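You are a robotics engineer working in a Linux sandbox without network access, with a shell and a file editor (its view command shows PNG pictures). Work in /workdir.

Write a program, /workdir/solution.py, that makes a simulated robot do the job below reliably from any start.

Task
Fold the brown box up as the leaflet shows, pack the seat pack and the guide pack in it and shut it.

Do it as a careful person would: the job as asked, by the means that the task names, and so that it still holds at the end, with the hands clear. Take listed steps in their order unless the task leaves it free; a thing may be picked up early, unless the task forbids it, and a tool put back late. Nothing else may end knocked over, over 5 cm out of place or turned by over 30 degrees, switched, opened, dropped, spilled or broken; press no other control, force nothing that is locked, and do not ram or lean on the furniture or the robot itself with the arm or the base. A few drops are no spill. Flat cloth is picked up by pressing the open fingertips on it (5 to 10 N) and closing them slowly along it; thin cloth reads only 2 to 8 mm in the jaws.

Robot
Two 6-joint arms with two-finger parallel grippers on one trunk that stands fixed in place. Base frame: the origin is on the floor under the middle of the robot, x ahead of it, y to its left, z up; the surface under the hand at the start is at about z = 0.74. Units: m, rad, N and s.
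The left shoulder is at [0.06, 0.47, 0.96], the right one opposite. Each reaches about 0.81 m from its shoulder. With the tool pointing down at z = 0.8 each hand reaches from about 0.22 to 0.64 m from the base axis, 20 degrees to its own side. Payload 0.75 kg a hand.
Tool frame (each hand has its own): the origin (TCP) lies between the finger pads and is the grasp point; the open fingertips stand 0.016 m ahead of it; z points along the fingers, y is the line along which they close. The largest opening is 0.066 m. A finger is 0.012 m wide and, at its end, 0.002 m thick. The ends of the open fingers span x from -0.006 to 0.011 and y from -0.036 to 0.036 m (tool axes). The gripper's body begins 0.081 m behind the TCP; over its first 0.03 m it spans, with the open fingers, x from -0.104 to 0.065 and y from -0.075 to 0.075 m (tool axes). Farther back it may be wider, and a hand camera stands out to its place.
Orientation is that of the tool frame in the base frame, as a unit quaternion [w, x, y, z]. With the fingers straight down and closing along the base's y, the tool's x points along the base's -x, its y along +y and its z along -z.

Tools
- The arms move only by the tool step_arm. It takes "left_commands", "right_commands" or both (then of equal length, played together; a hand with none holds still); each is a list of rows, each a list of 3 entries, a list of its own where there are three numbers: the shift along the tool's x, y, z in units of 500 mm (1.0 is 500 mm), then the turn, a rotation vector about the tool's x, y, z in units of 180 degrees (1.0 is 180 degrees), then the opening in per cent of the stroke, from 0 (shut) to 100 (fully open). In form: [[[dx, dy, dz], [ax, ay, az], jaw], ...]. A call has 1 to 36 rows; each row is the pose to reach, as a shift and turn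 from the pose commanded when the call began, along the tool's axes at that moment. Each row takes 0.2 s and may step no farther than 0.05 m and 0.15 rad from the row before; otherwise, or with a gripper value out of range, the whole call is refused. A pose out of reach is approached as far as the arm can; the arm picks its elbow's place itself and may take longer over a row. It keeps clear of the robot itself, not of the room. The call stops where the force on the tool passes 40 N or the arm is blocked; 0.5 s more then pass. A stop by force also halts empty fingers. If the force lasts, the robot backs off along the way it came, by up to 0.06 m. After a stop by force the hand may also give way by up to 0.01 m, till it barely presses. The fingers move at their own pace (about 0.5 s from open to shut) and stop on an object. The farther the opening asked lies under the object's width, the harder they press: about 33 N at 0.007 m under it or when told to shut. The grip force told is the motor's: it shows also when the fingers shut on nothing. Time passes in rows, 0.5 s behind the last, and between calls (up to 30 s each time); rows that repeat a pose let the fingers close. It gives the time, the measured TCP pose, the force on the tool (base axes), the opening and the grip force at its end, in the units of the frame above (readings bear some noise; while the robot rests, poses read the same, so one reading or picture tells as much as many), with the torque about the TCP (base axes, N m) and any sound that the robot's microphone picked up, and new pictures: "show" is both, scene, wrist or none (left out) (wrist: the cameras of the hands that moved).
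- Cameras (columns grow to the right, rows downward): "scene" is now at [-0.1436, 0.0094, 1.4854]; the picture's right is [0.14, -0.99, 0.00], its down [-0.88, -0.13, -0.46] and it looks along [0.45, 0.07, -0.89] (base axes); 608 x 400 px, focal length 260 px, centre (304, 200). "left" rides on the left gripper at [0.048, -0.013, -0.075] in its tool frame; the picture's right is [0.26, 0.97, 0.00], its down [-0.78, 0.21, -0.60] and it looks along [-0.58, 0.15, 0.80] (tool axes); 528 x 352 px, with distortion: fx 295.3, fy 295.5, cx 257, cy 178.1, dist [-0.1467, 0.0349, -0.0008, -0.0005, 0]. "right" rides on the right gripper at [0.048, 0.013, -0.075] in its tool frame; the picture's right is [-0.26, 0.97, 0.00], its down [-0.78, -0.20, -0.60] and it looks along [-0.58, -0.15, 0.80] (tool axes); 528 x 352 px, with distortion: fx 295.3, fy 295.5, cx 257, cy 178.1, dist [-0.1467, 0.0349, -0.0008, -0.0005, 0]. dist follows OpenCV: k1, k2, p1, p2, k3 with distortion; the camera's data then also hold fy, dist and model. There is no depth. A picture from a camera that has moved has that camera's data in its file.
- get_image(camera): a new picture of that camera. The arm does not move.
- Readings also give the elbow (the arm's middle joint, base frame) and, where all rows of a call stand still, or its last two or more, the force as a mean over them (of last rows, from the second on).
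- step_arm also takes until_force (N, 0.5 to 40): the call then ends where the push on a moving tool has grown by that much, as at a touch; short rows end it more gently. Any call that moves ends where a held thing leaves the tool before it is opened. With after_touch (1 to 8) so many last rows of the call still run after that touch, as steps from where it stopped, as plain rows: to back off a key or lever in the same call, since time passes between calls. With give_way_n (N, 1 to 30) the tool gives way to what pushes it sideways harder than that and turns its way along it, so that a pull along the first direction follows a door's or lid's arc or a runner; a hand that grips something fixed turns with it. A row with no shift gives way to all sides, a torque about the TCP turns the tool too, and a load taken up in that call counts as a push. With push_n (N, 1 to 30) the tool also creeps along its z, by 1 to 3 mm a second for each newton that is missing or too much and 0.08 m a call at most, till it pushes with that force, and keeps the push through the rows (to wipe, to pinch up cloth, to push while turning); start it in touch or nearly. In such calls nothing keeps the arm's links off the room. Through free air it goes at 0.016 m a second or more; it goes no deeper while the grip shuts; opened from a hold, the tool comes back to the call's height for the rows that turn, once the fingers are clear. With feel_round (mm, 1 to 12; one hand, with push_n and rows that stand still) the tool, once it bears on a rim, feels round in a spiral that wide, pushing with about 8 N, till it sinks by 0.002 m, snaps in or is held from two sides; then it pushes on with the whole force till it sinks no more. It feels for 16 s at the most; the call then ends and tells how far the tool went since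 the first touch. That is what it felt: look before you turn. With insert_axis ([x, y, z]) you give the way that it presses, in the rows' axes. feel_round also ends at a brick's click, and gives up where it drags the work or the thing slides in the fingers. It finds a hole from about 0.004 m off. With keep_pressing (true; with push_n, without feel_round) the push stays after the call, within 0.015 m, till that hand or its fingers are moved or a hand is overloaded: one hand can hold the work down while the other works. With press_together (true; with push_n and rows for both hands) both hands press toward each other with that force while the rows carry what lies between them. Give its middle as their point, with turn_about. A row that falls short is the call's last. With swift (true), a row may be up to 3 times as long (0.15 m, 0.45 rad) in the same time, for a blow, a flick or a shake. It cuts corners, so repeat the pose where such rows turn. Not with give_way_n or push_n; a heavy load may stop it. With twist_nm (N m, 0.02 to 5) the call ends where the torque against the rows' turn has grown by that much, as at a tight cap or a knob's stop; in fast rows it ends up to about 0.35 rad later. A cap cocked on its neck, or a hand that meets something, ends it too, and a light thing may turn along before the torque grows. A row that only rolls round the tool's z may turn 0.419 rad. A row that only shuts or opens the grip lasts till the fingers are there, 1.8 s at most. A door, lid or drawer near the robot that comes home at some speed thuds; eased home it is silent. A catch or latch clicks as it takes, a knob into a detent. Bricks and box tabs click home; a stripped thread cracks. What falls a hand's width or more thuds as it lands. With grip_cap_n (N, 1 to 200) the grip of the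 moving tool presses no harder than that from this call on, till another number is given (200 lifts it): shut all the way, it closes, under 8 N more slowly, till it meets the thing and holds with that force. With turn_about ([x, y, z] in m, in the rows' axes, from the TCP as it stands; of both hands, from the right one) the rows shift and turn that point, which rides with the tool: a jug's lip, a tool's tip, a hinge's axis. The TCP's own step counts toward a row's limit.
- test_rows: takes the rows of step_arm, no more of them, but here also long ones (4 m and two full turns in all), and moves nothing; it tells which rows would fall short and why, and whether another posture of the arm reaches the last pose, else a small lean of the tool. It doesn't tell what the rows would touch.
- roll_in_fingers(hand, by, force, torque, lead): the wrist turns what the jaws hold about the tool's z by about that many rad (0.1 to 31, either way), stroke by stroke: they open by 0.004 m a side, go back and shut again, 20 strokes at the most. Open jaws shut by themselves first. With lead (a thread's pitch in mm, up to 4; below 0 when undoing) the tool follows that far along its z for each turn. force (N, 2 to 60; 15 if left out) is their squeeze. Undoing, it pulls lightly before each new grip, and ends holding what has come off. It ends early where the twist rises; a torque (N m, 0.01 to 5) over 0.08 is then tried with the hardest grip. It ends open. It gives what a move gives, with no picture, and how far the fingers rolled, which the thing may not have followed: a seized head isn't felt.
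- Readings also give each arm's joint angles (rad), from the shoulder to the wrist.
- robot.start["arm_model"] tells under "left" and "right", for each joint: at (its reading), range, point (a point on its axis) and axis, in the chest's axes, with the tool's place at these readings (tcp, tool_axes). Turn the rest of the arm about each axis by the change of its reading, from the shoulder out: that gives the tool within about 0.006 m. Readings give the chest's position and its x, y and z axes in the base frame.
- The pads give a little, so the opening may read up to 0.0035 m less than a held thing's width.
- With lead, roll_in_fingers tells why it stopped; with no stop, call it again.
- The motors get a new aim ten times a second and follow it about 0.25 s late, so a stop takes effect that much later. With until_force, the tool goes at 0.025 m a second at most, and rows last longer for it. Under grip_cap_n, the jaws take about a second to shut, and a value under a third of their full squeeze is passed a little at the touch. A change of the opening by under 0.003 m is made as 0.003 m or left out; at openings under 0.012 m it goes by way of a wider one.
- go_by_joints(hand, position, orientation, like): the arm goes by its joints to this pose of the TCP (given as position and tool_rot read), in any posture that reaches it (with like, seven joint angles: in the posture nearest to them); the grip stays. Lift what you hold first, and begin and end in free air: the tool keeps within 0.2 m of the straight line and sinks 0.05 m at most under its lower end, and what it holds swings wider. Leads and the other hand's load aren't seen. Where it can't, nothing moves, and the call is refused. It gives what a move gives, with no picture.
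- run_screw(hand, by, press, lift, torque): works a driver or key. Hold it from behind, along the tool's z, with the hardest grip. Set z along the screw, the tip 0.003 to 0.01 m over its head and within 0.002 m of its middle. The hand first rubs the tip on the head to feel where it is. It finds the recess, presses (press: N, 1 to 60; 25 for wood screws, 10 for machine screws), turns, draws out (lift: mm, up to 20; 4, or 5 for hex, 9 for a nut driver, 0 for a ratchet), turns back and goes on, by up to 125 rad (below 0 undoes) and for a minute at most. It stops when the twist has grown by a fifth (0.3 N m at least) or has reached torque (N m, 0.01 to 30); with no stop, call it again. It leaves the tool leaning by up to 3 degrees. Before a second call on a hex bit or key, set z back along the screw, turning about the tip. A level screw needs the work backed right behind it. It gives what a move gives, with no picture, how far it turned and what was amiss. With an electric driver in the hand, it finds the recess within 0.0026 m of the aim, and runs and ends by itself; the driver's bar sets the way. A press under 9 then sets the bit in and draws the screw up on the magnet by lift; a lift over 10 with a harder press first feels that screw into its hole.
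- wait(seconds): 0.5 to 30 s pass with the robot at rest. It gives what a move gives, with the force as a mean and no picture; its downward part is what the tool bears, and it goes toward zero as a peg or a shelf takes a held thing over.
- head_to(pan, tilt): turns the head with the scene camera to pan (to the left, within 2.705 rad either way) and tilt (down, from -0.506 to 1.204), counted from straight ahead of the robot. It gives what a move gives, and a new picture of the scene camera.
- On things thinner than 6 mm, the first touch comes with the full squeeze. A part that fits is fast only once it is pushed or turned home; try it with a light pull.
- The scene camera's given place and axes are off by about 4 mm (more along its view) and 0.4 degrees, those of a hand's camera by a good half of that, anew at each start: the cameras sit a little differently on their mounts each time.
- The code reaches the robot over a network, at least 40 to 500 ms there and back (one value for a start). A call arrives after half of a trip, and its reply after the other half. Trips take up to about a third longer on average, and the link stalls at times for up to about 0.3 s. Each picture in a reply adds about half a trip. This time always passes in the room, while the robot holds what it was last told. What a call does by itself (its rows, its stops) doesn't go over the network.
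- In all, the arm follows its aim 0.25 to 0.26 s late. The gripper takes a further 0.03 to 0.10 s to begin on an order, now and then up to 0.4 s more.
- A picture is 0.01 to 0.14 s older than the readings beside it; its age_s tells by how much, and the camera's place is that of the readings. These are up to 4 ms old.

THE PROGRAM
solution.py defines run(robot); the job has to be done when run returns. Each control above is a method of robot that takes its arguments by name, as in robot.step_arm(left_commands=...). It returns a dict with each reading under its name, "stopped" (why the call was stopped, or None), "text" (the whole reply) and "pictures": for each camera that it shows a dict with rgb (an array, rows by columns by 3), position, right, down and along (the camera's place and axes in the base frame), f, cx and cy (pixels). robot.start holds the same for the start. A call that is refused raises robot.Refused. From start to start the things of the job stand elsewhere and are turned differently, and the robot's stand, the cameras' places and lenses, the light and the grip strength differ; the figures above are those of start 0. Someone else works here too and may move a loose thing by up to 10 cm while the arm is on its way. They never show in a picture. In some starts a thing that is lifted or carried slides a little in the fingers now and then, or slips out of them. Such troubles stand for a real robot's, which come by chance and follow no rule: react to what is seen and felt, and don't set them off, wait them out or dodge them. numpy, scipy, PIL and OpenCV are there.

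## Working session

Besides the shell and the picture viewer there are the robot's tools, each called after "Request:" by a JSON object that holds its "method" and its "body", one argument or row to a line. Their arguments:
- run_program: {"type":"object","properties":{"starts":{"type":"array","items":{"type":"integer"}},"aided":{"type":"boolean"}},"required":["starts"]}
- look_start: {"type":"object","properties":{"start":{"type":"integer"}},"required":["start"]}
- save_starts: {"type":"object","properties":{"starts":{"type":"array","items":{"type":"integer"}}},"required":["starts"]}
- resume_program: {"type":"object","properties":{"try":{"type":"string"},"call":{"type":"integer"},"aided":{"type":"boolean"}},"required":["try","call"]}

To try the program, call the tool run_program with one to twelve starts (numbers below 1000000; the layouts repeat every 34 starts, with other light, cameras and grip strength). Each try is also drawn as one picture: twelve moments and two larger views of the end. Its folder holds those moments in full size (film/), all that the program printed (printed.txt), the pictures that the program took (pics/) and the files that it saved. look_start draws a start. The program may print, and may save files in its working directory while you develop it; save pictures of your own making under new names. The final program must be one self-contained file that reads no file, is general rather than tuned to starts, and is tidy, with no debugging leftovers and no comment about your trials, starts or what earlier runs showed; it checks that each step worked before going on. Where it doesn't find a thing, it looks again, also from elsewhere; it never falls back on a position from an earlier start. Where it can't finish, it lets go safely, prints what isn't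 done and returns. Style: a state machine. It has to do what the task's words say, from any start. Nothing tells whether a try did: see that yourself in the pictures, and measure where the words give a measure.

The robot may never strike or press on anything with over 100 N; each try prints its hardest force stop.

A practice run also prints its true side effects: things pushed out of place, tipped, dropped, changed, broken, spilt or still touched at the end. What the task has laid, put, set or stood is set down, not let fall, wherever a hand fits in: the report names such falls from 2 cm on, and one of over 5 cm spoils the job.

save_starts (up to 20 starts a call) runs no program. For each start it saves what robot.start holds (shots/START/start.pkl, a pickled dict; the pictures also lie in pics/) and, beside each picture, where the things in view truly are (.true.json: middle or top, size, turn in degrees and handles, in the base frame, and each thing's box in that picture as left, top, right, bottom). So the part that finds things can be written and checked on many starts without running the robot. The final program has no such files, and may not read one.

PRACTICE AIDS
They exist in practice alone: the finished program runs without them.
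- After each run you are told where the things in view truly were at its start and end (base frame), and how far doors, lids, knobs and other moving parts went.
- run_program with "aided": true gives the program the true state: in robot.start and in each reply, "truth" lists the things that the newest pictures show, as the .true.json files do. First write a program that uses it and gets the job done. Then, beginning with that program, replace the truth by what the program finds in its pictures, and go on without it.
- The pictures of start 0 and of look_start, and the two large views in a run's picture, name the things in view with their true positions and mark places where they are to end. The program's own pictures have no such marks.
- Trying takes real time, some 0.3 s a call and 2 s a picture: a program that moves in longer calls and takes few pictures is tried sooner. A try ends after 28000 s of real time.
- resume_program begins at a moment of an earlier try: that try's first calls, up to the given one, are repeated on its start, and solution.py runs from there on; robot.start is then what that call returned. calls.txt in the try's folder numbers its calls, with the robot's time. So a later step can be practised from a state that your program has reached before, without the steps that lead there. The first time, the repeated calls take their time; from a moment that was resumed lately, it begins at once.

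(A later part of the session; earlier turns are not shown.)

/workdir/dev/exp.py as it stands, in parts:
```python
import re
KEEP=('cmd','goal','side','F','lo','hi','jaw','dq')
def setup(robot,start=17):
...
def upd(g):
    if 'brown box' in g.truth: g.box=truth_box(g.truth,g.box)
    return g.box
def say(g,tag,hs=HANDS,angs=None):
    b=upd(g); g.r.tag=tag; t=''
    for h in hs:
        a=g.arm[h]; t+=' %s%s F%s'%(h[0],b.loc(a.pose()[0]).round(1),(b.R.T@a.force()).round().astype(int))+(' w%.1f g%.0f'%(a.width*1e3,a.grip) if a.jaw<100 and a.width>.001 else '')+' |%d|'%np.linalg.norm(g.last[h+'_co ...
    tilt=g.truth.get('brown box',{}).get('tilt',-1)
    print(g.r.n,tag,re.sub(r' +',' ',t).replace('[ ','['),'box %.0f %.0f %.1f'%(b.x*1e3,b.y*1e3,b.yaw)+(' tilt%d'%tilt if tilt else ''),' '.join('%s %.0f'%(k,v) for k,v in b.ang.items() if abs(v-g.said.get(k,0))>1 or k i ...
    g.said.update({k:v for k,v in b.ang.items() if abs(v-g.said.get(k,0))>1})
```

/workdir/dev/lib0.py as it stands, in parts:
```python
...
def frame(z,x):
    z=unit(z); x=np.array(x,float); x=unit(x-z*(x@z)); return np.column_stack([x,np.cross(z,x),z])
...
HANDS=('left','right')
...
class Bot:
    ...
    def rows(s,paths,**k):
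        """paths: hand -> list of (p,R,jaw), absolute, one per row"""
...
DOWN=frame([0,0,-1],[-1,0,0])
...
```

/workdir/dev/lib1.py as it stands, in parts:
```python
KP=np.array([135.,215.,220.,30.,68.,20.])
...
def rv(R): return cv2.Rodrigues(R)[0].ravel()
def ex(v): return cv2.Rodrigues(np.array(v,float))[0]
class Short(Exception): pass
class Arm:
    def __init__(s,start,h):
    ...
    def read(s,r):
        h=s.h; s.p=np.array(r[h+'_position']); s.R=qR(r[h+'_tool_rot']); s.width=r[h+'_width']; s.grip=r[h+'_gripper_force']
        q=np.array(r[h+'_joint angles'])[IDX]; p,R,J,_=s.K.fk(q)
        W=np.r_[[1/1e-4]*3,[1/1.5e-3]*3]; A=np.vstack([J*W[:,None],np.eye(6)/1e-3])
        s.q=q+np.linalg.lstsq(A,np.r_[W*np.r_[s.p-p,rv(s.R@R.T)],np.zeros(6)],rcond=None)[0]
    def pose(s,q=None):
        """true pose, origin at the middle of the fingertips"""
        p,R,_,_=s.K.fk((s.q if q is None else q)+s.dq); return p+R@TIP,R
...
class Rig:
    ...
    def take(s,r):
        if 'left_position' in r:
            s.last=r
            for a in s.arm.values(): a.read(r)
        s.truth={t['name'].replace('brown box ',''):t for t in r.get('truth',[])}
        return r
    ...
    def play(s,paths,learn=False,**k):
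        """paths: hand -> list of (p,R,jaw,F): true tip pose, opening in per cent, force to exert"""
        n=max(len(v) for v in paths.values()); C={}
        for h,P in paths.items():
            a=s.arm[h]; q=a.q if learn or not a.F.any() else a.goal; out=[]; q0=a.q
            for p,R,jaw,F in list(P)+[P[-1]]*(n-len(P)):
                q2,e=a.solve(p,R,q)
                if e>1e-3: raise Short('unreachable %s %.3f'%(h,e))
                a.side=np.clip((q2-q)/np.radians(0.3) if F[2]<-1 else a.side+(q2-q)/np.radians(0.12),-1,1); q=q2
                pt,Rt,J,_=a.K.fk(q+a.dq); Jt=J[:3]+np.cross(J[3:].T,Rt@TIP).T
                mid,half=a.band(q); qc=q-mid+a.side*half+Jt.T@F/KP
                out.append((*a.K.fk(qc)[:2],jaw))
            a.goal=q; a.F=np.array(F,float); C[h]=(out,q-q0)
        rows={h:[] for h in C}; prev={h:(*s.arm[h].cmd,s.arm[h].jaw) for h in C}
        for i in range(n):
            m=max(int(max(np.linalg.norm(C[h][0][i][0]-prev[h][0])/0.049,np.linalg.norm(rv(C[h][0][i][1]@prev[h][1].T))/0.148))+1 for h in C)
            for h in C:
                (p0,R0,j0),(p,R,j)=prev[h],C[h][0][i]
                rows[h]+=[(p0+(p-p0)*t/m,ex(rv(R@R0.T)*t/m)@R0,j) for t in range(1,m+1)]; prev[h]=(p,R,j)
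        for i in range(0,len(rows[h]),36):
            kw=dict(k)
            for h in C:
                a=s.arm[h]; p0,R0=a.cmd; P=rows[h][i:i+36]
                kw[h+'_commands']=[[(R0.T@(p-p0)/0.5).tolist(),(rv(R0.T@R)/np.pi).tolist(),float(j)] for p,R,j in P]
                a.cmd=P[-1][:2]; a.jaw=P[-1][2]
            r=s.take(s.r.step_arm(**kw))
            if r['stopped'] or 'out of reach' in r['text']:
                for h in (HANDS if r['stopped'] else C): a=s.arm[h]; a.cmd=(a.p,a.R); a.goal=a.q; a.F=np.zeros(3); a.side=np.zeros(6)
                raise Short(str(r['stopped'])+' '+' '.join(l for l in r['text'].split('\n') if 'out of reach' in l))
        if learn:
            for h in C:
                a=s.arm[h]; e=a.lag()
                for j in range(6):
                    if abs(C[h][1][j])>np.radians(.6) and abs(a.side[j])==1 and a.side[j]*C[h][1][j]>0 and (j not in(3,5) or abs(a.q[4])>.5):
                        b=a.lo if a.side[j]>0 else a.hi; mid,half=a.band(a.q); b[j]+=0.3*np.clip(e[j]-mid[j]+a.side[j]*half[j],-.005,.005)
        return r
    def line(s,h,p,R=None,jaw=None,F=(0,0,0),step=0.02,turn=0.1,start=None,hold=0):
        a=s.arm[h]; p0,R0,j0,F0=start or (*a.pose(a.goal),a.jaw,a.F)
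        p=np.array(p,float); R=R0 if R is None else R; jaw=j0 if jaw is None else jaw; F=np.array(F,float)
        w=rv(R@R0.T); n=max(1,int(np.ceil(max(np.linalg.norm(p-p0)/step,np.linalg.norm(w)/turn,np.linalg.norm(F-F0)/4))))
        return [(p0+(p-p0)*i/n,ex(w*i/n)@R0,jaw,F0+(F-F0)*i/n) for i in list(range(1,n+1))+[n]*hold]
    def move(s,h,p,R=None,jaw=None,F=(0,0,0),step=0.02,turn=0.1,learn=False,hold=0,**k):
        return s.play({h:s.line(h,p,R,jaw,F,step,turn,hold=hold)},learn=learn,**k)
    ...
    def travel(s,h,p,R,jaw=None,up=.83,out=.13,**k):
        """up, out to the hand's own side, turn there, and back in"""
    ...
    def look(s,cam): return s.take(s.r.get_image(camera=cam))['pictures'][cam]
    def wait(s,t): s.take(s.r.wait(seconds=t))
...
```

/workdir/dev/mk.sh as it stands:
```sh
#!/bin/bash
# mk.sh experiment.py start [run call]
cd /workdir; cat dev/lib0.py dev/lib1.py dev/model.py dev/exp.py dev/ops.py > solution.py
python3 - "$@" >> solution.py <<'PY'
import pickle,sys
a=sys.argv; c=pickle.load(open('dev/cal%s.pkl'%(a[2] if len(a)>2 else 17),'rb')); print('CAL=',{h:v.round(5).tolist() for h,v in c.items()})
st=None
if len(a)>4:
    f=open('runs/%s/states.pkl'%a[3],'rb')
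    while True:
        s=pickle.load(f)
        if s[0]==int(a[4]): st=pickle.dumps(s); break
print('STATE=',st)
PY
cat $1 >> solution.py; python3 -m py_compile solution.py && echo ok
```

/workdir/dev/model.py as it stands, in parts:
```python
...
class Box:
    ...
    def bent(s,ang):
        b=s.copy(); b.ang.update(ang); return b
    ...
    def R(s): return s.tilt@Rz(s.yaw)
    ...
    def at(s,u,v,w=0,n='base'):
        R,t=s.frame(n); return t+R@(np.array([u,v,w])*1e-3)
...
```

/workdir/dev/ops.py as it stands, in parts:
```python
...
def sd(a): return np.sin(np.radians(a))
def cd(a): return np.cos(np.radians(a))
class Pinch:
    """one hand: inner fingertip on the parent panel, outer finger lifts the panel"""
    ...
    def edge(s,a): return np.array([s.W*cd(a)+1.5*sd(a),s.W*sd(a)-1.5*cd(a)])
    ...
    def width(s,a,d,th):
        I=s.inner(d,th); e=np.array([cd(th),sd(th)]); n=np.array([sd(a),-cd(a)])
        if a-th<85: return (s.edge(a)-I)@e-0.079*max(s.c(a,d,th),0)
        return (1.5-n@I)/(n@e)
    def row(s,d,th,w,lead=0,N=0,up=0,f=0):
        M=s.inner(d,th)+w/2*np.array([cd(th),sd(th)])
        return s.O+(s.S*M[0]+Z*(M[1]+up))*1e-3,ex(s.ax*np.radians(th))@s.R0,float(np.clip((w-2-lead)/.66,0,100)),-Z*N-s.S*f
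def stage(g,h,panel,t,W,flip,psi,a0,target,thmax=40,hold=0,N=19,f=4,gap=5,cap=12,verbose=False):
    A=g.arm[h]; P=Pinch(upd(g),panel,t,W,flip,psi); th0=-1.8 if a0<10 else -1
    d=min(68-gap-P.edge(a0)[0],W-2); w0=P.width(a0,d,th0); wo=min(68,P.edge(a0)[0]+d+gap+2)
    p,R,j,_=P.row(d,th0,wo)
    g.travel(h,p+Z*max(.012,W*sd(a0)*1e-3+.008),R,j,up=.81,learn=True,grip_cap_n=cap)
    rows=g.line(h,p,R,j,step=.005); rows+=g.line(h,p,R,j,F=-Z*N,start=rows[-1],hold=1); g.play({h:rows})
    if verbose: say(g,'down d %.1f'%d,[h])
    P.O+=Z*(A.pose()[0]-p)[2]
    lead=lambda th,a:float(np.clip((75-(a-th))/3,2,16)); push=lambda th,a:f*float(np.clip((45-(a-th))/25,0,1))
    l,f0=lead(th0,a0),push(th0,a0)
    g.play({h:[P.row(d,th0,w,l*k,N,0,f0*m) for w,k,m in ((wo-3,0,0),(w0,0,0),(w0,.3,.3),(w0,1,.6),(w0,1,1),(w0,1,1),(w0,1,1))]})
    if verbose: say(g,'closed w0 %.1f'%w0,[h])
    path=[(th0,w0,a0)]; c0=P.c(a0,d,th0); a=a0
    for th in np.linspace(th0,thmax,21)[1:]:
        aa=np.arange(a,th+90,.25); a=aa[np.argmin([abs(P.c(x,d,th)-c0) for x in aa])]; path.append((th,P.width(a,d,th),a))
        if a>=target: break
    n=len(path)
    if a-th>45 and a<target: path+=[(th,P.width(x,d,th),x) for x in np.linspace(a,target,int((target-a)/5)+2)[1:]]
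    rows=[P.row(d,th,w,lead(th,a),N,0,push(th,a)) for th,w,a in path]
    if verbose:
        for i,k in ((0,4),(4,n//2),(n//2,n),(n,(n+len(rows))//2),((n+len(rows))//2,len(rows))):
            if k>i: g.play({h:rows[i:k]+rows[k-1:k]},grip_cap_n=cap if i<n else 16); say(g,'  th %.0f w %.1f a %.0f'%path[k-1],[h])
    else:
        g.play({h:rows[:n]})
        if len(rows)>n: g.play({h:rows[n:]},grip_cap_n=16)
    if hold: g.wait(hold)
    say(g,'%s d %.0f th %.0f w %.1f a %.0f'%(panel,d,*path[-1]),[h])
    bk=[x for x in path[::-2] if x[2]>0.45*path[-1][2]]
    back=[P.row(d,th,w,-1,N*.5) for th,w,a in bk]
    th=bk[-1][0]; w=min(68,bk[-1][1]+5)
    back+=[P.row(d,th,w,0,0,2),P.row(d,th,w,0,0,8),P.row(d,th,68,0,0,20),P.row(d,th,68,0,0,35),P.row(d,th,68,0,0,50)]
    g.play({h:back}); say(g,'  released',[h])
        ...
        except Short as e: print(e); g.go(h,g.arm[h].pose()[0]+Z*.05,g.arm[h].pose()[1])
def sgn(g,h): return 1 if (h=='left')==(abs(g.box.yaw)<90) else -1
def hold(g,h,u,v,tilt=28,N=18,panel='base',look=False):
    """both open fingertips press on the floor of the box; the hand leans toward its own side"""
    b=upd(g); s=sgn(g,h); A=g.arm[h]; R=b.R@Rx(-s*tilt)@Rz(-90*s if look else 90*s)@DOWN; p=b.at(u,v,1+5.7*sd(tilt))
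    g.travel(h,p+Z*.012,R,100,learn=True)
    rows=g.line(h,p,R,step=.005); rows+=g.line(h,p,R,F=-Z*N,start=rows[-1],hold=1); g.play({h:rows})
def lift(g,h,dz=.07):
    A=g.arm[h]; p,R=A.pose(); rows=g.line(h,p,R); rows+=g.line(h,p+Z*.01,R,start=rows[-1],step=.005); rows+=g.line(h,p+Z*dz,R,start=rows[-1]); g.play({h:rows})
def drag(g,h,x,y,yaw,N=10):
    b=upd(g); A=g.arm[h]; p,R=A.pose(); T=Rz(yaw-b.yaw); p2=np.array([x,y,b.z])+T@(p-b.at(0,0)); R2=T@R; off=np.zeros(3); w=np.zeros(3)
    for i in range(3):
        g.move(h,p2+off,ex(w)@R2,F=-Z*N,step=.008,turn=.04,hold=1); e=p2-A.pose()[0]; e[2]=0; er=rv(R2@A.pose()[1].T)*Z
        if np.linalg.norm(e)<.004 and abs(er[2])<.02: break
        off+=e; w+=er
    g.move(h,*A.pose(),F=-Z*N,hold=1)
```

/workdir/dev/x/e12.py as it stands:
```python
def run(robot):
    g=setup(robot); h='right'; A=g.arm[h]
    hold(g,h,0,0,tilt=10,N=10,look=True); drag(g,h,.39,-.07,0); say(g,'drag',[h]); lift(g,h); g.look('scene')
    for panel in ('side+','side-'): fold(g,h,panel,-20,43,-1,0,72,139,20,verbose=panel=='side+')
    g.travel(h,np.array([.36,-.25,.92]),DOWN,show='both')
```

```bash
cd /workdir; python3 - <<'E'
s=open('dev/lib1.py').read()
s=s.replace("class Short(Exception): pass","class Short(Exception): pass\ndef six(F): return np.r_[F,np.zeros(6-len(F))]")
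s=s.replace("Jt.T@F/KP\n","np.vstack([Jt,J[3:]]).T@six(F)/KP\n").replace("a.F=np.array(F,float)","a.F=six(F)").replace("F=np.array(F,float)\n        w=","F=six(F); F0=six(F0)\n        w=")
a=s.index("        for i in range(0,len(rows[h]),36):"); b=s.index("        if learn:\n")
s=s[:a]+'''        for o in HANDS:
            if o not in rows and s.arm[o].F.any(): rows[o]=[(*s.arm[o].cmd,s.arm[o].jaw)]*len(rows[h])
        i=0; again=0
        while i<len(rows[h]):
            kw=dict(k); n=min(36,len(rows[h])-i)
            for o in rows:
                a=s.arm[o]; p0,R0=a.cmd; P=rows[o][i:i+n]
                if o not in C and not again: continue
                kw[o+'_commands']=[[(R0.T@(p-p0)/0.5).tolist(),(rv(R0.T@R)/np.pi).tolist(),float(j)] for p,R,j in P]
                a.cmd=P[-1][:2]; a.jaw=P[-1][2]
            r=s.take(s.r.step_arm(**kw)); i+=n
            if r['stopped'] or 'out of reach' in r['text']:
                for o in (HANDS if r['stopped'] else C): a=s.arm[o]; a.cmd=(a.p,a.R)
                m=re.search(r'in row (\\d+).*left the tool',r['stopped'] or '')
                if m and again<4:
                    again+=1; i=max(i-n,i-n+int(m[1])-2); print('left',end=' ')
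                    for o in rows: p,R,j=rows[o][i]; p0,R0=s.arm[o].cmd; rows[o].insert(i,((p+p0)/2,ex(rv(R@R0.T)/2)@R0,j))
                    continue
                for o in (HANDS if r['stopped'] else C): a=s.arm[o]; a.goal=a.q; a.F=np.zeros(6); a.side=np.zeros(6)
                raise Short(str(r['stopped'])+' '+' '.join(l for l in r['text'].split('\\n') if 'out of reach' in l))
'''+s[b:]
s='import re\n'+s
open('dev/lib1.py','w').write(s)
s=open('dev/ops.py').read()
s=s.replace("0,100)),-Z*N-s.S*f","0,100)),np.r_[-Z*N-s.S*f,np.cross(-s.S*w/2e3*cd(th),-Z*N)]").replace("thmax=40,hold=0,N=19,f=4,gap=5,cap=12","thmax=36,hold=0,N=18,f=5,gap=5,cap=8.5").replace("grip_cap_n=16","grip_cap_n=13").replace("else 16)","else 13)").replace("a-th>45 and","a-th>38 and")
s=s.replace("start=rows[-1],hold=1); g.play({h:rows})\n    if verbose","start=rows[-1],hold=1); rows[-1]=P.row(d,th0,wo,0,N); g.play({h:rows})\n    if verbose")
open('dev/ops.py','w').write(s)
E
sed -i "s/fold(g,h,panel,-20,43,1/fold(g,h,panel,-20,43,-1/; s/verbose=panel=='side+'/verbose=False/; s/('side+','side-')/('side-','side+')/" dev/x/e12.py; dev/mk.sh dev/x/e12.py 17
```

```text
ok
```

Request:
{"method": "run_program", "body": {
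  "starts": [17],
  "aided": true
}}

```text
start 17: the program crashed; ended at 98 s after 41 calls; force stops 2, the hardest at 40 N; side effects: none; picture: runs/026_start17/film.png
truly, at the start (base frame, m): brown box middle [0.388, 0.015, 0.741], turned 175.0 degrees; seat pack middle [0.349, 0.347, 0.752], turned 72.0 degrees; brown box inside top [0.388, 0.013, 0.743], turned 175.0 degrees; guide pack middle [0.453, 0.274, 0.75], turned -45.0 degrees; brown box right side middle [0.285, 0.024, 0.741], turned to 0.0 degrees (shut 90.0, open 0.0); brown box right back ear middle [0.277, -0.068, 0.741], turned to 0.0 degrees (shut 90.0, open 0.0); brown box back wall middle [0.38, -0.078, 0.741], turned to -0.0 degrees (shut 90.0, open 0.0); brown box right front ear middle [0.293, 0.119, 0.741], turned to -0.0 degrees (shut 90.0, open 0.0); brown box right lid wing middle [0.279, -0.16, 0.741], turned to 0.0 degrees (shut 90.0, open 0.0); brown box front wall middle [0.396, 0.108, 0.741], turned to -0.0 degrees (shut 90.0, open 0.0); brown box lid middle [0.372, -0.166, 0.741], turned to 0.0 degrees (shut 90.0, open 0.0); brown box inner wall middle [0.4, 0.157, 0.741], turned to 0.0 degrees (shut 90.0, open 0.0); brown box wall top middle [0.398, 0.133, 0.741], turned to -0.0 degrees (shut 90.0, open 0.0); brown box left side middle [0.491, 0.006, 0.741], turned to 0.0 degrees (shut 90.0, open 0.0); brown box left back ear middle [0.482, -0.086, 0.741], turned to 0.0 degrees (shut 90.0, open 0.0); brown box left front ear middle [0.498, 0.101, 0.741], turned to -0.0 degrees (shut 90.0, open 0.0)
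truly, at the end (base frame, m): brown box middle [0.425, -0.066, 0.741], turned 178.0 degrees; seat pack middle [0.349, 0.347, 0.752], turned 72.0 degrees; brown box inside top [0.425, -0.068, 0.743], turned 178.0 degrees; guide pack middle [0.453, 0.274, 0.75], turned -45.0 degrees; brown box right side middle [0.337, -0.063, 0.762], turned to 72.0 degrees (shut 90.0, open 0.0); brown box right back ear middle [0.334, -0.156, 0.762], turned to -1.1 degrees (shut 90.0, open 0.0); brown box right front ear middle [0.339, 0.032, 0.762], turned to -1.1 degrees (shut 90.0, open 0.0); brown box back wall middle [0.422, -0.159, 0.742], turned to 0.0 degrees (shut 90.0, open 0.0); brown box front wall middle [0.428, 0.027, 0.742], turned to 0.0 degrees (shut 90.0, open 0.0); brown box wall top middle [0.429, 0.052, 0.742], turned to -0.1 degrees (shut 90.0, open 0.0); brown box right lid wing middle [0.327, -0.247, 0.742], turned to 0.1 degrees (shut 90.0, open 0.0); brown box lid middle [0.42, -0.247, 0.742], turned to -0.0 degrees (shut 90.0, open 0.0); brown box left side middle [0.528, -0.069, 0.742], turned to 0.4 degrees (shut 90.0, open 0.0); brown box inner wall middle [0.429, 0.077, 0.742], turned to -0.0 degrees (shut 90.0, open 0.0); brown box left back ear middle [0.525, -0.162, 0.742], turned to 0.1 degrees (shut 90.0, open 0.0); brown box left front ear middle [0.531, 0.026, 0.742], turned to 0.5 degrees (shut 90.0, open 0.0)
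truly, parts that move: brown box right side turns from 90 (shut) to 0 (open) degrees: 0 at the start, 0 to 136 on the way, 72 at the end; brown box right back ear turns from 90 (shut) to 0 (open) degrees: 0 at the start, -4.5 to 0.3 on the way, -1.1 at the end; brown box back wall turns from 90 (shut) to 0 (open) degrees: -0 at the start, -0 to 0.5 on the way, 0 at the end; brown box right front ear turns from 90 (shut) to 0 (open) degrees: -0 at the start, -4.3 to 0.5 on the way, -1.1 at the end; brown box right lid wing turns from 90 (shut) to 0 (open) degrees: 0 at the start, 0 to 0.1 on the way, 0.1 at the end; brown box front wall turns from 90 (shut) to 0 (open) degrees: -0 at the start, -0 to 1 on the way, 0 at the end; brown box lid turns from 90 (shut) to 0 (open) degrees: 0 at the start, -0.6 to 0 on the way, -0 at the end; brown box inner wall turns from 90 (shut) to 0 (open) degrees: 0 at the start, 0 to 0 on the way, -0 at the end
Traceback (most recent call last):
  File "solution.py", line 366, in fold
    try: stage(g,h,panel,t,W,flip,psi,a0,top if a0>45 else 115,hold=hold if a0>45 else 0,**k)
         ~~~~~^^^^^^^^^^^^^^^^^^^^^^^^^^^^^^^^^^^^^^^^^^^^^^^^^^^^^^^^^^^^^^^^^^^^^^^^^^^^^^^
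  File "solution.py", line 334, in stage
    g.travel(h,p+Z*max(.012,W*sd(a0)*1e-3+.008),R,j,up=.81,learn=True,grip_cap_n=cap)
    ~~~~~~~~^^^^^^^^^^^^^^^^^^^^^^^^^^^^^^^^^^^^^^^^^^^^^^^^^^^^^^^^^^^^^^^^^^^^^^^^^
  File "solution.py", line 215, in travel
    return s.play({h:rows},**k)
           ~~~~~~^^^^^^^^^^^^^^
  File "solution.py", line 295, in w
    try: return _f(*a,**k)
                ~~^^^^^^^^
  File "solution.py", line 156, in play
    if e>1e-3: raise Short('unreachable %s %.3f'%(h,e))
               ^^^^^^^^^^^^^^^^^^^^^^^^^^^^^^^^^^^^^^^^
<run_path>.Short: unreachable right 0.011

During handling of the above exception, another exception occurred:

Traceback (most recent call last):
  File "solution.py", line 388, in run
    for panel in ('side-','side+'): fold(g,h,panel,-20,43,-1,0,72,139,20,verbose=False)
                                    ~~~~^^^^^^^^^^^^^^^^^^^^^^^^^^^^^^^^^^^^^^^^^^^^^^^
  File "solution.py", line 367, in fold
    except Short as e: print(e); g.go(h,g.arm[h].pose()[0]+Z*.05,g.arm[h].pose()[1])
                                 ~~~~^^^^^^^^^^^^^^^^^^^^^^^^^^^^^^^^^^^^^^^^^^^^^^^
  File "solution.py", line 295, in w
    try: return _f(*a,**k)
                ~~^^^^^^^^
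  File "solution.py", line 141, in go
    if e>1e-3: raise Short('unreachable %s %.3f'%(h,e))
               ^^^^^^^^^^^^^^^^^^^^^^^^^^^^^^^^^^^^^^^^
<run_path>.Short: unreachable right 0.041
```

```bash
cd /workdir; cat $(ls -dt runs/*/ | head -1)out.txt
```

```text
7 drag  r[-0.1 -9.7 2.1] F[0 0 -8] |19| box 387 -58 -1.3 
13 side- d 20 th 36 w 55.9 a 56  r[-78.2 -18. 12.9] F[5 -2 0] w35.5 g0 |27| box 385 -60 -0.9 
14   released  r[-97.4 -18.3 61.3] F[0 0 4] |9| box 390 -60 -1.1 
18 side- d 20 th 36 w 55.8 a 56  r[-80.5 -18.4 13.6] F[5 -2 0] w39.0 g0 |29| box 390 -62 -0.7 side- 4
stopped in row 2 (right hand): the force on the tool passed its limit at 40 N (the readings are from after the stop); the commanded pose is now the measured one 
24 side- d 20 th 36 w 54.7 a 60  r[-85.3 -17.8 17.7] F[7 -1 -2] w52.6 g7 |39| box 395 -61 -0.2 side- 54
25   released  r[-97.6 -18. 62.3] F[0 -1 3] |9| box 396 -62 -0.2 side- 24
30 side- d 23 th 36 w 25.0 a 115  r[-70.5 -18.4 8.6] F[3 0 -7] w19.0 g0 |33| box 395 -62 -0.0 side- 115
31   released  r[-96.5 -19.4 64.6] F[-1 -2 3] |7| box 403 -62 -0.4 side- 57
stopped in row 3 (right hand): the force on the tool passed its limit at 40 N (the readings are from after the stop); the commanded pose is now the measured one 
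unreachable right 0.011
unreachable right 0.011
unreachable right 0.011
unreachable right 0.005
unreachable right 0.011
```

```bash
cd /workdir; python3 - <<'E'
s=open('dev/ops.py').read()
a=s.index('def stage('); b=s.index('def sgn(')
s=s[:a]+'''def stage(g,h,panel,t,W,flip,psi,a0,target,thmax=36,hold=0,N=15,f=8,gap=5,cap=10.5,verbose=False):
    A=g.arm[h]; P=Pinch(upd(g),panel,t,W,flip,psi); th0=-1.8 if a0<10 else -1
    d=min(68-gap-P.edge(a0)[0],W-2); w0=P.width(a0,d,th0); wo=min(68,P.edge(a0)[0]+d+gap+2)
    if a0>5: f,cap=4,8
    p,R,j,_=P.row(d,th0,wo)
    g.travel(h,p+Z*max(.012,W*sd(a0)*1e-3+.008),R,j,up=.81,learn=True,grip_cap_n=cap)
    rows=g.line(h,p,R,j,step=.005)+[P.row(d,th0,wo,0,N*k) for k in (.3,.6,1,1)]; g.play({h:rows})
    if verbose: say(g,'down d %.1f'%d,[h])
    P.O+=Z*(A.pose()[0]-p)[2]
    lead=lambda th,a:float(np.clip((60-(a-th))/3,1,16)); push=lambda th,a:min(f,max(4,f-(th-10)/2.5))*float(np.clip((45-(a-th))/20,0,1))
    l,f0=lead(th0,a0),push(th0,a0)
    g.play({h:[P.row(d,th0,w,l*k,N,0,f0*m) for w,k,m in ((wo-3,0,0),(w0,0,0),(w0,.3,.3),(w0,1,.6),(w0,1,1),(w0,1,1),(w0,1,1))]})
    if verbose: say(g,'closed w0 %.1f'%w0,[h])
    path=[(th0,w0,a0)]; c0=P.c(a0,d,th0); a=a0
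    for th in np.linspace(th0,thmax,19)[1:]:
        aa=np.arange(a,th+90,.25); a=aa[np.argmin([abs(P.c(x,d,th)-c0) for x in aa])]; path.append((th,P.width(a,d,th),a))
        if a>=target: break
    n=len(path)
    if a-th>36 and a<target: path+=[(th,P.width(x,d,th),x) for x in np.linspace(a,target,int((target-a)/5)+2)[1:]]
    rows=[P.row(d,th,w,lead(th,a),N,0,push(th,a)) for th,w,a in path]
    for i,k,c in ((0,8,cap),(8,n,8),(n,len(rows),13)):
        if rows[i:k]:
            g.play({h:rows[i:k]},grip_cap_n=c)
            if verbose: say(g,'  th %.0f w %.1f a %.0f'%path[:k][-1],[h])
    if hold: g.wait(hold)
    say(g,'%s d %.0f th %.0f w %.1f a %.0f'%(panel,d,*path[-1]),[h])
    th=path[-1][0]; w=A.width*1e3+2
    g.play({h:[P.row(d,th,x,0,N*.6) for x in np.linspace(w,68,int((68-w)/4)+2)[1:]]+[P.row(d,th,68,0,N*k,up) for k,up in ((.6,0),(.3,0),(0,3),(0,12),(0,30),(0,50))]}); say(g,'  released',[h])
def fold(g,h,panel,t,W,flip,psi,rest,top,hold,**k):
    for i in range(6):
        a0=upd(g).ang[panel]
        if a0>rest: return True
        try: stage(g,h,panel,t,W,flip,psi,a0,top if a0>45 else 115,hold=hold if a0>45 else 0,**k)
        except Short as e:
            print(e); A=g.arm[h]; g.move(h,A.pose()[0]+Z*.004,jaw=100,hold=3); g.move(h,A.pose()[0]+Z*.05)
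'''+s[b:]
open('dev/ops.py','w').write(s)
E
sed -i "s/drag(g,h,.39,-.07,0)/drag(g,h,.385,-.11,0)/; s/,72,139,20,verbose=False/,74,141,30,verbose=False/" dev/x/e12.py; dev/mk.sh dev/x/e12.py 17
```

```text
ok
```

Request:
{"method": "run_program", "body": {
  "starts": [17],
  "aided": true
}}

```text
start 17: the program ran to its end; ended at 220 s after 75 calls; force stops 1, the hardest at 40 N; side effects: none; picture: runs/027_start17/film.png
truly, at the start (base frame, m): brown box middle [0.388, 0.015, 0.741], turned 175.0 degrees; seat pack middle [0.349, 0.347, 0.752], turned 72.0 degrees; brown box inside top [0.388, 0.013, 0.743], turned 175.0 degrees; guide pack middle [0.453, 0.274, 0.75], turned -45.0 degrees; brown box right side middle [0.285, 0.024, 0.741], turned to 0.0 degrees (shut 90.0, open 0.0); brown box right back ear middle [0.277, -0.068, 0.741], turned to 0.0 degrees (shut 90.0, open 0.0); brown box back wall middle [0.38, -0.078, 0.741], turned to -0.0 degrees (shut 90.0, open 0.0); brown box right front ear middle [0.293, 0.119, 0.741], turned to -0.0 degrees (shut 90.0, open 0.0); brown box right lid wing middle [0.279, -0.16, 0.741], turned to 0.0 degrees (shut 90.0, open 0.0); brown box front wall middle [0.396, 0.108, 0.741], turned to -0.0 degrees (shut 90.0, open 0.0); brown box lid middle [0.372, -0.166, 0.741], turned to 0.0 degrees (shut 90.0, open 0.0); brown box inner wall middle [0.4, 0.157, 0.741], turned to 0.0 degrees (shut 90.0, open 0.0); brown box wall top middle [0.398, 0.133, 0.741], turned to -0.0 degrees (shut 90.0, open 0.0); brown box left side middle [0.491, 0.006, 0.741], turned to 0.0 degrees (shut 90.0, open 0.0); brown box left back ear middle [0.482, -0.086, 0.741], turned to 0.0 degrees (shut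 90.0, open 0.0); brown box left front ear middle [0.498, 0.101, 0.741], turned to -0.0 degrees (shut 90.0, open 0.0)
truly, at the end (base frame, m): brown box middle [0.324, -0.094, 0.741], turned 178.0 degrees; seat pack middle [0.349, 0.347, 0.752], turned 72.0 degrees; brown box inside top [0.324, -0.096, 0.743], turned 178.0 degrees; guide pack middle [0.453, 0.274, 0.75], turned -45.0 degrees; brown box lid middle [0.319, -0.275, 0.742], turned to -0.1 degrees (shut 90.0, open 0.0); brown box left lid wing middle [0.412, -0.281, 0.742], turned to 0.0 degrees (shut 90.0, open 0.0); brown box left back ear middle [0.424, -0.189, 0.746], turned to 0.2 degrees (shut 90.0, open 0.0); brown box back wall middle [0.322, -0.187, 0.742], turned to 0.1 degrees (shut 90.0, open 0.0); brown box right back ear middle [0.237, -0.184, 0.763], turned to -0.7 degrees (shut 90.0, open 0.0); brown box lid flap middle [0.317, -0.359, 0.742], turned to 0.0 degrees (shut 90.0, open 0.0); brown box right lid wing middle [0.226, -0.275, 0.742], turned to 0.0 degrees (shut 90.0, open 0.0); brown box left side middle [0.427, -0.097, 0.746], turned to 12.3 degrees (shut 90.0, open 0.0); brown box right side middle [0.239, -0.092, 0.763], turned to 80.5 degrees (shut 90.0, open 0.0); brown box inner wall middle [0.328, 0.049, 0.742], turned to -0.0 degrees (shut 90.0, open 0.0); brown box front wall middle [0.327, -0.001, 0.742], turned to 0.2 degrees (shut 90.0, open 0.0); brown box left front ear middle [0.429, -0.002, 0.746], turned to 0.3 degrees (shut 90.0, open 0.0)
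truly, parts that move: brown box right side turns from 90 (shut) to 0 (open) degrees: 0 at the start, 0 to 136.8 on the way, 80.5 at the end; brown box right back ear turns from 90 (shut) to 0 (open) degrees: 0 at the start, -4.9 to 0.2 on the way, -0.7 at the end; brown box back wall turns from 90 (shut) to 0 (open) degrees: -0 at the start, -0 to 0.2 on the way, 0.1 at the end; brown box right front ear turns from 90 (shut) to 0 (open) degrees: -0 at the start, -4.9 to -0 on the way, -0.6 at the end; brown box right lid wing turns from 90 (shut) to 0 (open) degrees: 0 at the start, 0 to 0 on the way, 0 at the end; brown box front wall turns from 90 (shut) to 0 (open) degrees: -0 at the start, -0 to 0.5 on the way, 0.2 at the end; brown box lid turns from 90 (shut) to 0 (open) degrees: 0 at the start, -0.1 to 0 on the way, -0.1 at the end; brown box inner wall turns from 90 (shut) to 0 (open) degrees: 0 at the start, 0 to 0 on the way, -0 at the end
```

```bash
cd /workdir; cat $(ls -dt runs/*/ | head -1)out.txt
```

```text
7 drag  r[0.6 -12.4 2.2] F[0 0 -11] |8| box 383 -97 0.0 
14 side- d 20 th 36 w 55.9 a 56  r[-88.7 -17.8 17.2] F[5 0 0] w50.6 g6 |29| box 391 -99 0.5 side- 48
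15   released  r[-96.2 -17. 72.8] F[0 -1 2] |7| box 391 -100 0.5 side- 20
stopped in row 6 (right hand): the force on the tool passed its limit at 40 N (the readings are from after the stop); the commanded pose is now the measured one 
29 side- d 27 th 36 w 28.5 a 115  r[-68.9 -19.1 10.1] F[3 0 -3] w24.6 g0 |20| box 419 -96 0.7 side- 112
30   released  r[-89.5 -16.6 79.7] F[-1 -2 5] |8| box 428 -97 0.7 side- 58
37 side- d 39 th 36 w 25.0 a 141  r[-55.8 -18.4 9.7] F[2 0 -4] w22.7 g2 |16| box 432 -96 0.7 side- 137 fear- -5 bear- -5
38   released  r[-75.4 -17.1 80.6] F[-1 -1 1] |8| box 438 -100 -0.9 side- 81 fear- -1 bear- -1
43 side+ d 20 th 36 w 55.9 a 56  r[93.6 -21.2 14. ] F[0 0 -1] w41.9 g0 |17| box 416 -96 -0.4 side+ 2
44   released  r[110.5 -19. 83.8] F[-3 -2 -1] |8| box 418 -99 -0.5 
49 side+ d 20 th 36 w 55.2 a 58  r[88.3 -22.1 13.4] F[1 1 -4] w41.0 g0 |13| box 401 -95 -0.4 side+ 7
50   released  r[104.6 -19.6 82.6] F[-2 -1 -2] |9| box 404 -96 -0.7 
55 side+ d 20 th 36 w 53.6 a 63  r[95.6 -22.1 13.2] F[0 2 -3] w39.2 g0 |15| box 383 -96 -0.5 side+ 8
56   released  r[111.4 -19.2 82.7] F[-3 -2 0] |9| box 383 -95 -0.4 
61 side+ d 20 th 36 w 53.1 a 65  r[96.4 -21.4 12.9] F[-2 0 -2] w38.6 g0 |13| box 362 -95 -0.7 
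62   released  r[112. -17.1 82.2] F[-2 -2 -1] |8| box 361 -95 -0.7 
67 side+ d 20 th 36 w 53.3 a 64  r[92.2 -21.4 13.2] F[-4 -1 1] w39.0 g0 |9| box 345 -94 -1.7 side+ 12
68   released  r[106.4 -17. 81.8] F[-2 -2 -1] |9| box 345 -94 -1.3 
73 side+ d 21 th 36 w 52.2 a 68  r[97.1 -21.9 13.6] F[-6 -3 -2] w40.3 g0 |10| box 325 -94 -1.5 
74   released  r[111. -15.3 81.1] F[-1 -2 -1] |9| box 324 -94 -1.5 
```

```bash
cd /workdir; python3 - <<'E'
s=open('dev/lib1.py').read()
s=s.replace("a.side=np.clip((q2-q)/np.radians(0.3) if F[2]<-1 else a.side+(q2-q)/np.radians(0.12),-1,1)","a.side=np.clip((q2-q)/np.radians(0.3),-1,1)*PRESS if F[2]<-1 else np.clip(a.side+(q2-q)/np.radians(0.12),-1,1)")
s=s.replace("TIP=np","PRESS=np.array([1,.2,.5,1,1,1])\nTIP=np")
open('dev/lib1.py','w').write(s)
s=open('dev/ops.py').read()
s=s.replace("N=15,f=8","N=17,f=7")
open('dev/ops.py','w').write(s)
E
sed -i "s/drag(g,h,.385,-.11,0)/drag(g,h,.415,-.11,0)/; s/,74,141,30,verbose=False/,74,141,30,verbose=True/; s/('side-','side+')/('side+','side-')/" dev/x/e12.py; dev/mk.sh dev/x/e12.py 17
```

```text
ok
```

Request:
{"method": "run_program", "body": {
  "starts": [17],
  "aided": true
}}

```text
start 17: the program ran to its end; ended at 240 s after 70 calls; force stops 0; side effects: none; picture: runs/028_start17/film.png
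truly, at the start (base frame, m): brown box middle [0.388, 0.015, 0.741], turned 175.0 degrees; seat pack middle [0.349, 0.347, 0.752], turned 72.0 degrees; brown box inside top [0.388, 0.013, 0.743], turned 175.0 degrees; guide pack middle [0.453, 0.274, 0.75], turned -45.0 degrees; brown box right side middle [0.285, 0.024, 0.741], turned to 0.0 degrees (shut 90.0, open 0.0); brown box right back ear middle [0.277, -0.068, 0.741], turned to 0.0 degrees (shut 90.0, open 0.0); brown box back wall middle [0.38, -0.078, 0.741], turned to -0.0 degrees (shut 90.0, open 0.0); brown box right front ear middle [0.293, 0.119, 0.741], turned to -0.0 degrees (shut 90.0, open 0.0); brown box right lid wing middle [0.279, -0.16, 0.741], turned to 0.0 degrees (shut 90.0, open 0.0); brown box front wall middle [0.396, 0.108, 0.741], turned to -0.0 degrees (shut 90.0, open 0.0); brown box lid middle [0.372, -0.166, 0.741], turned to 0.0 degrees (shut 90.0, open 0.0); brown box inner wall middle [0.4, 0.157, 0.741], turned to 0.0 degrees (shut 90.0, open 0.0); brown box wall top middle [0.398, 0.133, 0.741], turned to -0.0 degrees (shut 90.0, open 0.0); brown box left side middle [0.491, 0.006, 0.741], turned to 0.0 degrees (shut 90.0, open 0.0); brown box left back ear middle [0.482, -0.086, 0.741], turned to 0.0 degrees (shut 90.0, open 0.0); brown box left front ear middle [0.498, 0.101, 0.741], turned to -0.0 degrees (shut 90.0, open 0.0)
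truly, at the end (base frame, m): brown box middle [0.445, -0.108, 0.741], turned 179.0 degrees; seat pack middle [0.349, 0.347, 0.752], turned 72.0 degrees; brown box inside top [0.445, -0.109, 0.743], turned 179.0 degrees; guide pack middle [0.453, 0.274, 0.75], turned -45.0 degrees; brown box right back ear middle [0.358, -0.198, 0.763], turned to -1.4 degrees (shut 90.0, open 0.0); brown box right lid wing middle [0.347, -0.289, 0.742], turned to 0.0 degrees (shut 90.0, open 0.0); brown box lid middle [0.441, -0.289, 0.742], turned to -0.0 degrees (shut 90.0, open 0.0); brown box back wall middle [0.443, -0.201, 0.741], turned to 0.0 degrees (shut 90.0, open 0.0); brown box right side middle [0.36, -0.106, 0.763], turned to 82.7 degrees (shut 90.0, open 0.0); brown box lid flap middle [0.439, -0.372, 0.741], turned to 0.0 degrees (shut 90.0, open 0.0); brown box left back ear middle [0.53, -0.202, 0.762], turned to -9.1 degrees (shut 90.0, open 0.0); brown box left lid wing middle [0.534, -0.294, 0.742], turned to 0.1 degrees (shut 90.0, open 0.0); brown box left side middle [0.528, -0.11, 0.763], turned to 84.9 degrees (shut 90.0, open 0.0); brown box right front ear middle [0.362, -0.01, 0.763], turned to -1.2 degrees (shut 90.0, open 0.0); brown box front wall middle [0.447, -0.014, 0.742], turned to 0.6 degrees (shut 90.0, open 0.0); brown box wall top middle [0.447, 0.011, 0.742], turned to -0.0 degrees (shut 90.0, open 0.0)
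truly, parts that move: brown box right side turns from 90 (shut) to 0 (open) degrees: 0 at the start, 0 to 138.7 on the way, 82.7 at the end; brown box right back ear turns from 90 (shut) to 0 (open) degrees: 0 at the start, -9 to 0.2 on the way, -1.4 at the end; brown box back wall turns from 90 (shut) to 0 (open) degrees: -0 at the start, -0 to 0.2 on the way, 0 at the end; brown box right front ear turns from 90 (shut) to 0 (open) degrees: -0 at the start, -9 to -0 on the way, -1.2 at the end; brown box right lid wing turns from 90 (shut) to 0 (open) degrees: 0 at the start, 0 to 0.1 on the way, 0 at the end; brown box front wall turns from 90 (shut) to 0 (open) degrees: -0 at the start, -0 to 0.8 on the way, 0.6 at the end; brown box lid turns from 90 (shut) to 0 (open) degrees: 0 at the start, -0.2 to 0 on the way, -0 at the end; brown box inner wall turns from 90 (shut) to 0 (open) degrees: 0 at the start, 0 to 0 on the way, -0 at the end
```

```bash
cd /workdir; cat $(ls -dt runs/*/ | head -1)out.txt | grep -v 'down d' | cut -c1-130
```

```text
7 drag  r[2.4 -8.8 2.3] F[0 0 -10] |7| box 413 -102 -0.7 
12 closed w0 63.0  r[92.9 -22.8 0.6] F[-4 1 -14] w65.3 g9 |31| box 409 -101 -1.1 
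13   th 13 w 61.8 a 22  r[91.3 -23.4 8.2] F[-1 3 -6] w63.8 g9 |26| box 407 -100 -1.3 side+ 22
14   th 36 w 55.9 a 56  r[77.1 -24.8 13.4] F[2 4 -6] w41.1 g0 |19| box 410 -99 -1.7 side+ 11
14 side+ d 20 th 36 w 55.9 a 56  r[77.1 -24.8 13.4] F[2 4 -6] w41.1 g0 |19| box 410 -99 -1.7 
15   released  r[89.5 -22.6 71.9] F[-2 -2 3] |9| box 411 -99 -1.7 
18 closed w0 62.4  r[93.4 -20.3 1.5] F[-4 -1 -12] w62.7 g6 |22| box 410 -99 -1.9 
19   th 13 w 60.1 a 33  r[91.7 -21.5 8.4] F[-2 2 -4] w60.6 g8 |27| box 408 -99 -2.5 side+ 32
20   th 36 w 52.5 a 67  r[84.6 -22. 17.4] F[-3 2 -4] w52.3 g6 |21| box 407 -99 -2.6 side+ 65
20 side+ d 20 th 36 w 52.5 a 67  r[84.6 -22. 17.4] F[-3 2 -4] w52.3 g6 |21| box 407 -99 -2.6 
21   released  r[92.7 -18.6 72.5] F[-2 -2 3] |8| box 406 -99 -2.5 side+ 29
24 closed w0 61.1  r[87.4 -19.9 1.3] F[-3 -1 -12] w63.4 g7 |15| box 407 -99 -2.8 
25   th 13 w 55.7 a 54  r[83. -21.1 8.2] F[-1 1 -6] w57.0 g6 |24| box 407 -99 -2.8 side+ 56
26   th 36 w 40.7 a 95  r[71.4 -22.7 13. ] F[-3 0 -2] w38.6 g0 |19| box 407 -99 -3.0 side+ 101
27   th 36 w 26.4 a 115  r[66.9 -22.8 9.4] F[-3 0 -6] w24.3 g0 |18| box 407 -99 -2.8 side+ 119
27 side+ d 25 th 36 w 26.4 a 115  r[66.9 -22.8 9.4] F[-3 0 -6] w24.3 g0 |18| box 407 -99 -2.8 
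28   released  r[85.9 -18.4 71.5] F[-3 -3 2] |8| box 403 -99 -2.8 side+ 60
31 closed w0 59.5  r[69.6 -21.5 1.2] F[2 1 -17] w56.0 g2 |15| box 404 -99 -2.8 side+ 66
32   th 13 w 40.0 a 103  r[60.7 -22.7 6. ] F[0 1 -4] w39.8 g6 |23| box 405 -99 -2.8 side+ 109
33   th 36 w 32.6 a 126  r[53.5 -24. 10.6] F[-3 0 -5] w29.0 g0 |19| box 404 -99 -2.8 side+ 136 fear+ -2 bear+ -2
34   th 36 w 25.8 a 141  r[53.5 -24. 9.9] F[-3 1 -7] w24.3 g5 |16| box 404 -99 -2.8 side+ 141 fear+ -9 bear+ -9
35 side+ d 40 th 36 w 25.8 a 141  r[53.1 -24.2 9.1] F[-2 0 -9] w23.7 g3 |15| box 402 -99 -3.0 side+ 144 fear+ -22 bear+ -22
36   released  r[72.3 -21.3 73.1] F[1 1 0] |9| box 400 -99 -3.0 side+ 86 fear+ -9 bear+ -9
39 closed w0 63.0  r[-94.3 -20. -0.2] F[3 -1 -13] w56.6 g9 |14| box 403 -102 -2.6 
40   th 13 w 61.8 a 22  r[-93.6 -19.2 7.1] F[2 -1 9] w55.4 g9 |18| box 407 -103 -2.1 side- 18
41   th 36 w 55.9 a 56  r[-83.3 -18. 14.2] F[2 -2 3] w40.2 g0 |22| box 404 -105 -1.7 side- 4
41 side- d 20 th 36 w 55.9 a 56  r[-83.3 -18. 14.2] F[2 -2 3] w40.2 g0 |22| box 404 -105 -1.7 
42   released  r[-95.5 -16.3 73.3] F[-1 -1 2] |8| box 407 -103 -2.1 
45 closed w0 62.7  r[-94. -20.1 0. ] F[3 -1 -14] w57.1 g9 |15| box 411 -106 -1.7 
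46   th 13 w 61.1 a 26  r[-93.4 -19.8 7.2] F[2 -2 7] w55.7 g9 |20| box 414 -107 -1.1 side- 23
47   th 36 w 54.5 a 60  r[-87.3 -18.6 17.3] F[6 0 2] w51.2 g4 |28| box 414 -107 -1.1 side- 52
47 side- d 20 th 36 w 54.5 a 60  r[-87.3 -18.6 17.3] F[6 0 2] w51.2 g4 |28| box 414 -107 -1.1 
48   released  r[-96.4 -16.9 72.9] F[0 -1 4] |8| box 416 -106 -1.3 side- 22
51 closed w0 61.6  r[-90.5 -20.9 0.5] F[1 -1 -12] w57.0 g8 |17| box 414 -107 -1.1 
52   th 13 w 57.8 a 45  r[-88.4 -20.2 7.9] F[3 -1 1] w53.9 g8 |21| box 415 -107 -1.1 side- 43
53   th 36 w 47.0 a 81  r[-81. -18.5 16.2] F[5 0 1] w45.3 g5 |29| box 415 -107 -0.7 side- 76
54   th 36 w 24.5 a 115  r[-93.9 -19.2 13.3] F[7 2 -4] w33.6 g11 |35| box 436 -106 -1.1 side- 67
54 side- d 22 th 36 w 24.5 a 115  r[-93.9 -19.2 13.3] F[7 2 -4] w33.6 g11 |35| box 436 -106 -1.1 
55   released  r[-108.5 -19.8 72.6] F[0 -1 4] |9| box 437 -106 -1.1 side- 36
58 closed w0 60.7  r[-82.1 -20.1 1. ] F[0 -1 -13] w53.0 g4 |14| box 434 -107 -0.7 side- 45
59   th 13 w 53.2 a 63  r[-79. -19.2 7.3] F[0 0 0] w47.2 g2 |18| box 434 -107 -0.7 side- 68
60   th 36 w 28.0 a 116  r[-66.3 -18. 10.4] F[5 -1 3] w25.3 g0 |31| box 434 -107 -0.7 side- 115
60 side- d 27 th 36 w 28.0 a 116  r[-66.3 -18. 10.4] F[5 -1 3] w25.3 g0 |31| box 434 -107 -0.7 
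61   released  r[-84.4 -19.4 72.7] F[1 0 3] |7| box 440 -107 -1.3 side- 57
64 closed w0 59.6  r[-74.9 -19.8 0.9] F[-2 -1 -9] w58.2 g1 |19| box 438 -108 -0.9 
65   th 13 w 38.2 a 103  r[-63.6 -18.5 5.9] F[1 -1 6] w35.8 g1 |24| box 437 -108 -0.7 side- 99
66   th 36 w 31.1 a 126  r[-57. -17.4 11.3] F[6 0 3] w28.3 g0 |32| box 437 -108 -0.7 side- 126
67   th 36 w 24.6 a 141  r[-55. -17.5 10. ] F[5 0 -1] w22.9 g3 |34| box 438 -108 -0.9 side- 138 fear- -7 bear- -7
68 side- d 38 th 36 w 24.6 a 141  r[-55.1 -17.7 9.7] F[4 0 -2] w22.4 g2 |20| box 440 -107 -0.6 fear- -9 bear- -9
69   released  r[-74.7 -17.5 75.3] F[-1 -3 5] |12| box 445 -108 -1.1 side- 83 fear- -1 bear- -1
```

```bash
cd /workdir; cat >> dev/ops.py <<'E'
def turn(g,h,panel,at,zdir,xdir,top,hold,back,pose={},clear=.035,jaw=45):
    """grip a panel by its faces and swing it about its crease"""
    b=upd(g).bent(pose); a0=b.ang[panel]; Rl=frame(zdir,xdir)
    def row(a,j,off=0,b=b):
        c=b.bent({panel:a}); R=c.frame(panel)[0]@Rl; return c.at(*at,0,panel)-R[:,2]*off,R,j,np.zeros(3)
    p,R,_,_=row(a0,jaw,clear); g.travel(h,p,R,jaw,learn=True,grip_cap_n=25)
    rows=g.line(h,*row(a0,jaw)[:3],step=.008)+[row(a0,0)]*6; g.play({h:rows}); say(g,'gripped '+panel,[h])
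    g.play({h:[row(a,0) for a in np.linspace(a0,top,int((top-a0)/7)+2)[1:]]+[row(top,0)]}); g.wait(hold); say(g,'  top',[h])
    g.play({h:[row(a,0) for a in np.linspace(top,back,int((top-back)/7)+2)[1:]]+[row(back,jaw*.7)]*3+[row(back,jaw*.7,o) for o in (.01,.02,.035,.05)]}); say(g,'  off',[h])
def ear(g,h,name,top=147,hold=10):
    s=1 if name[-1]=='+' else -1; f=1 if name[0]=='f' else -1; side='side'+name[-1]
    turn(g,h,name,(s*108.5,f*100),(-s,0,0),(0,f,0),top,hold,85,{side:min(86,g.box.ang[side])})
E
cat > dev/x/e13.py <<'E'
def run(robot):
    g=setup(robot); g.look('scene')
    for h,o,f,y,yaw in (('left','right',1,0,8),('right','left',-1,-.01,-8)):
        hold(g,o,0,-40*f,N=10); drag(g,o,.385,y,yaw); g.move(o,*g.arm[o].pose(),F=-Z*14,hold=1,show='scene'); say(g,'held',[o])
        for s in '+-': ear(g,h,'fb'[f<0]+'ear'+s)
        g.travel(h,np.array([.36,.25*f,.92]),DOWN); lift(g,o)
    g.travel('left',np.array([.36,.25,.92]),DOWN,show='both')
E
dev/mk.sh dev/x/e13.py 17 028_start17 70
```

```text
ok
```

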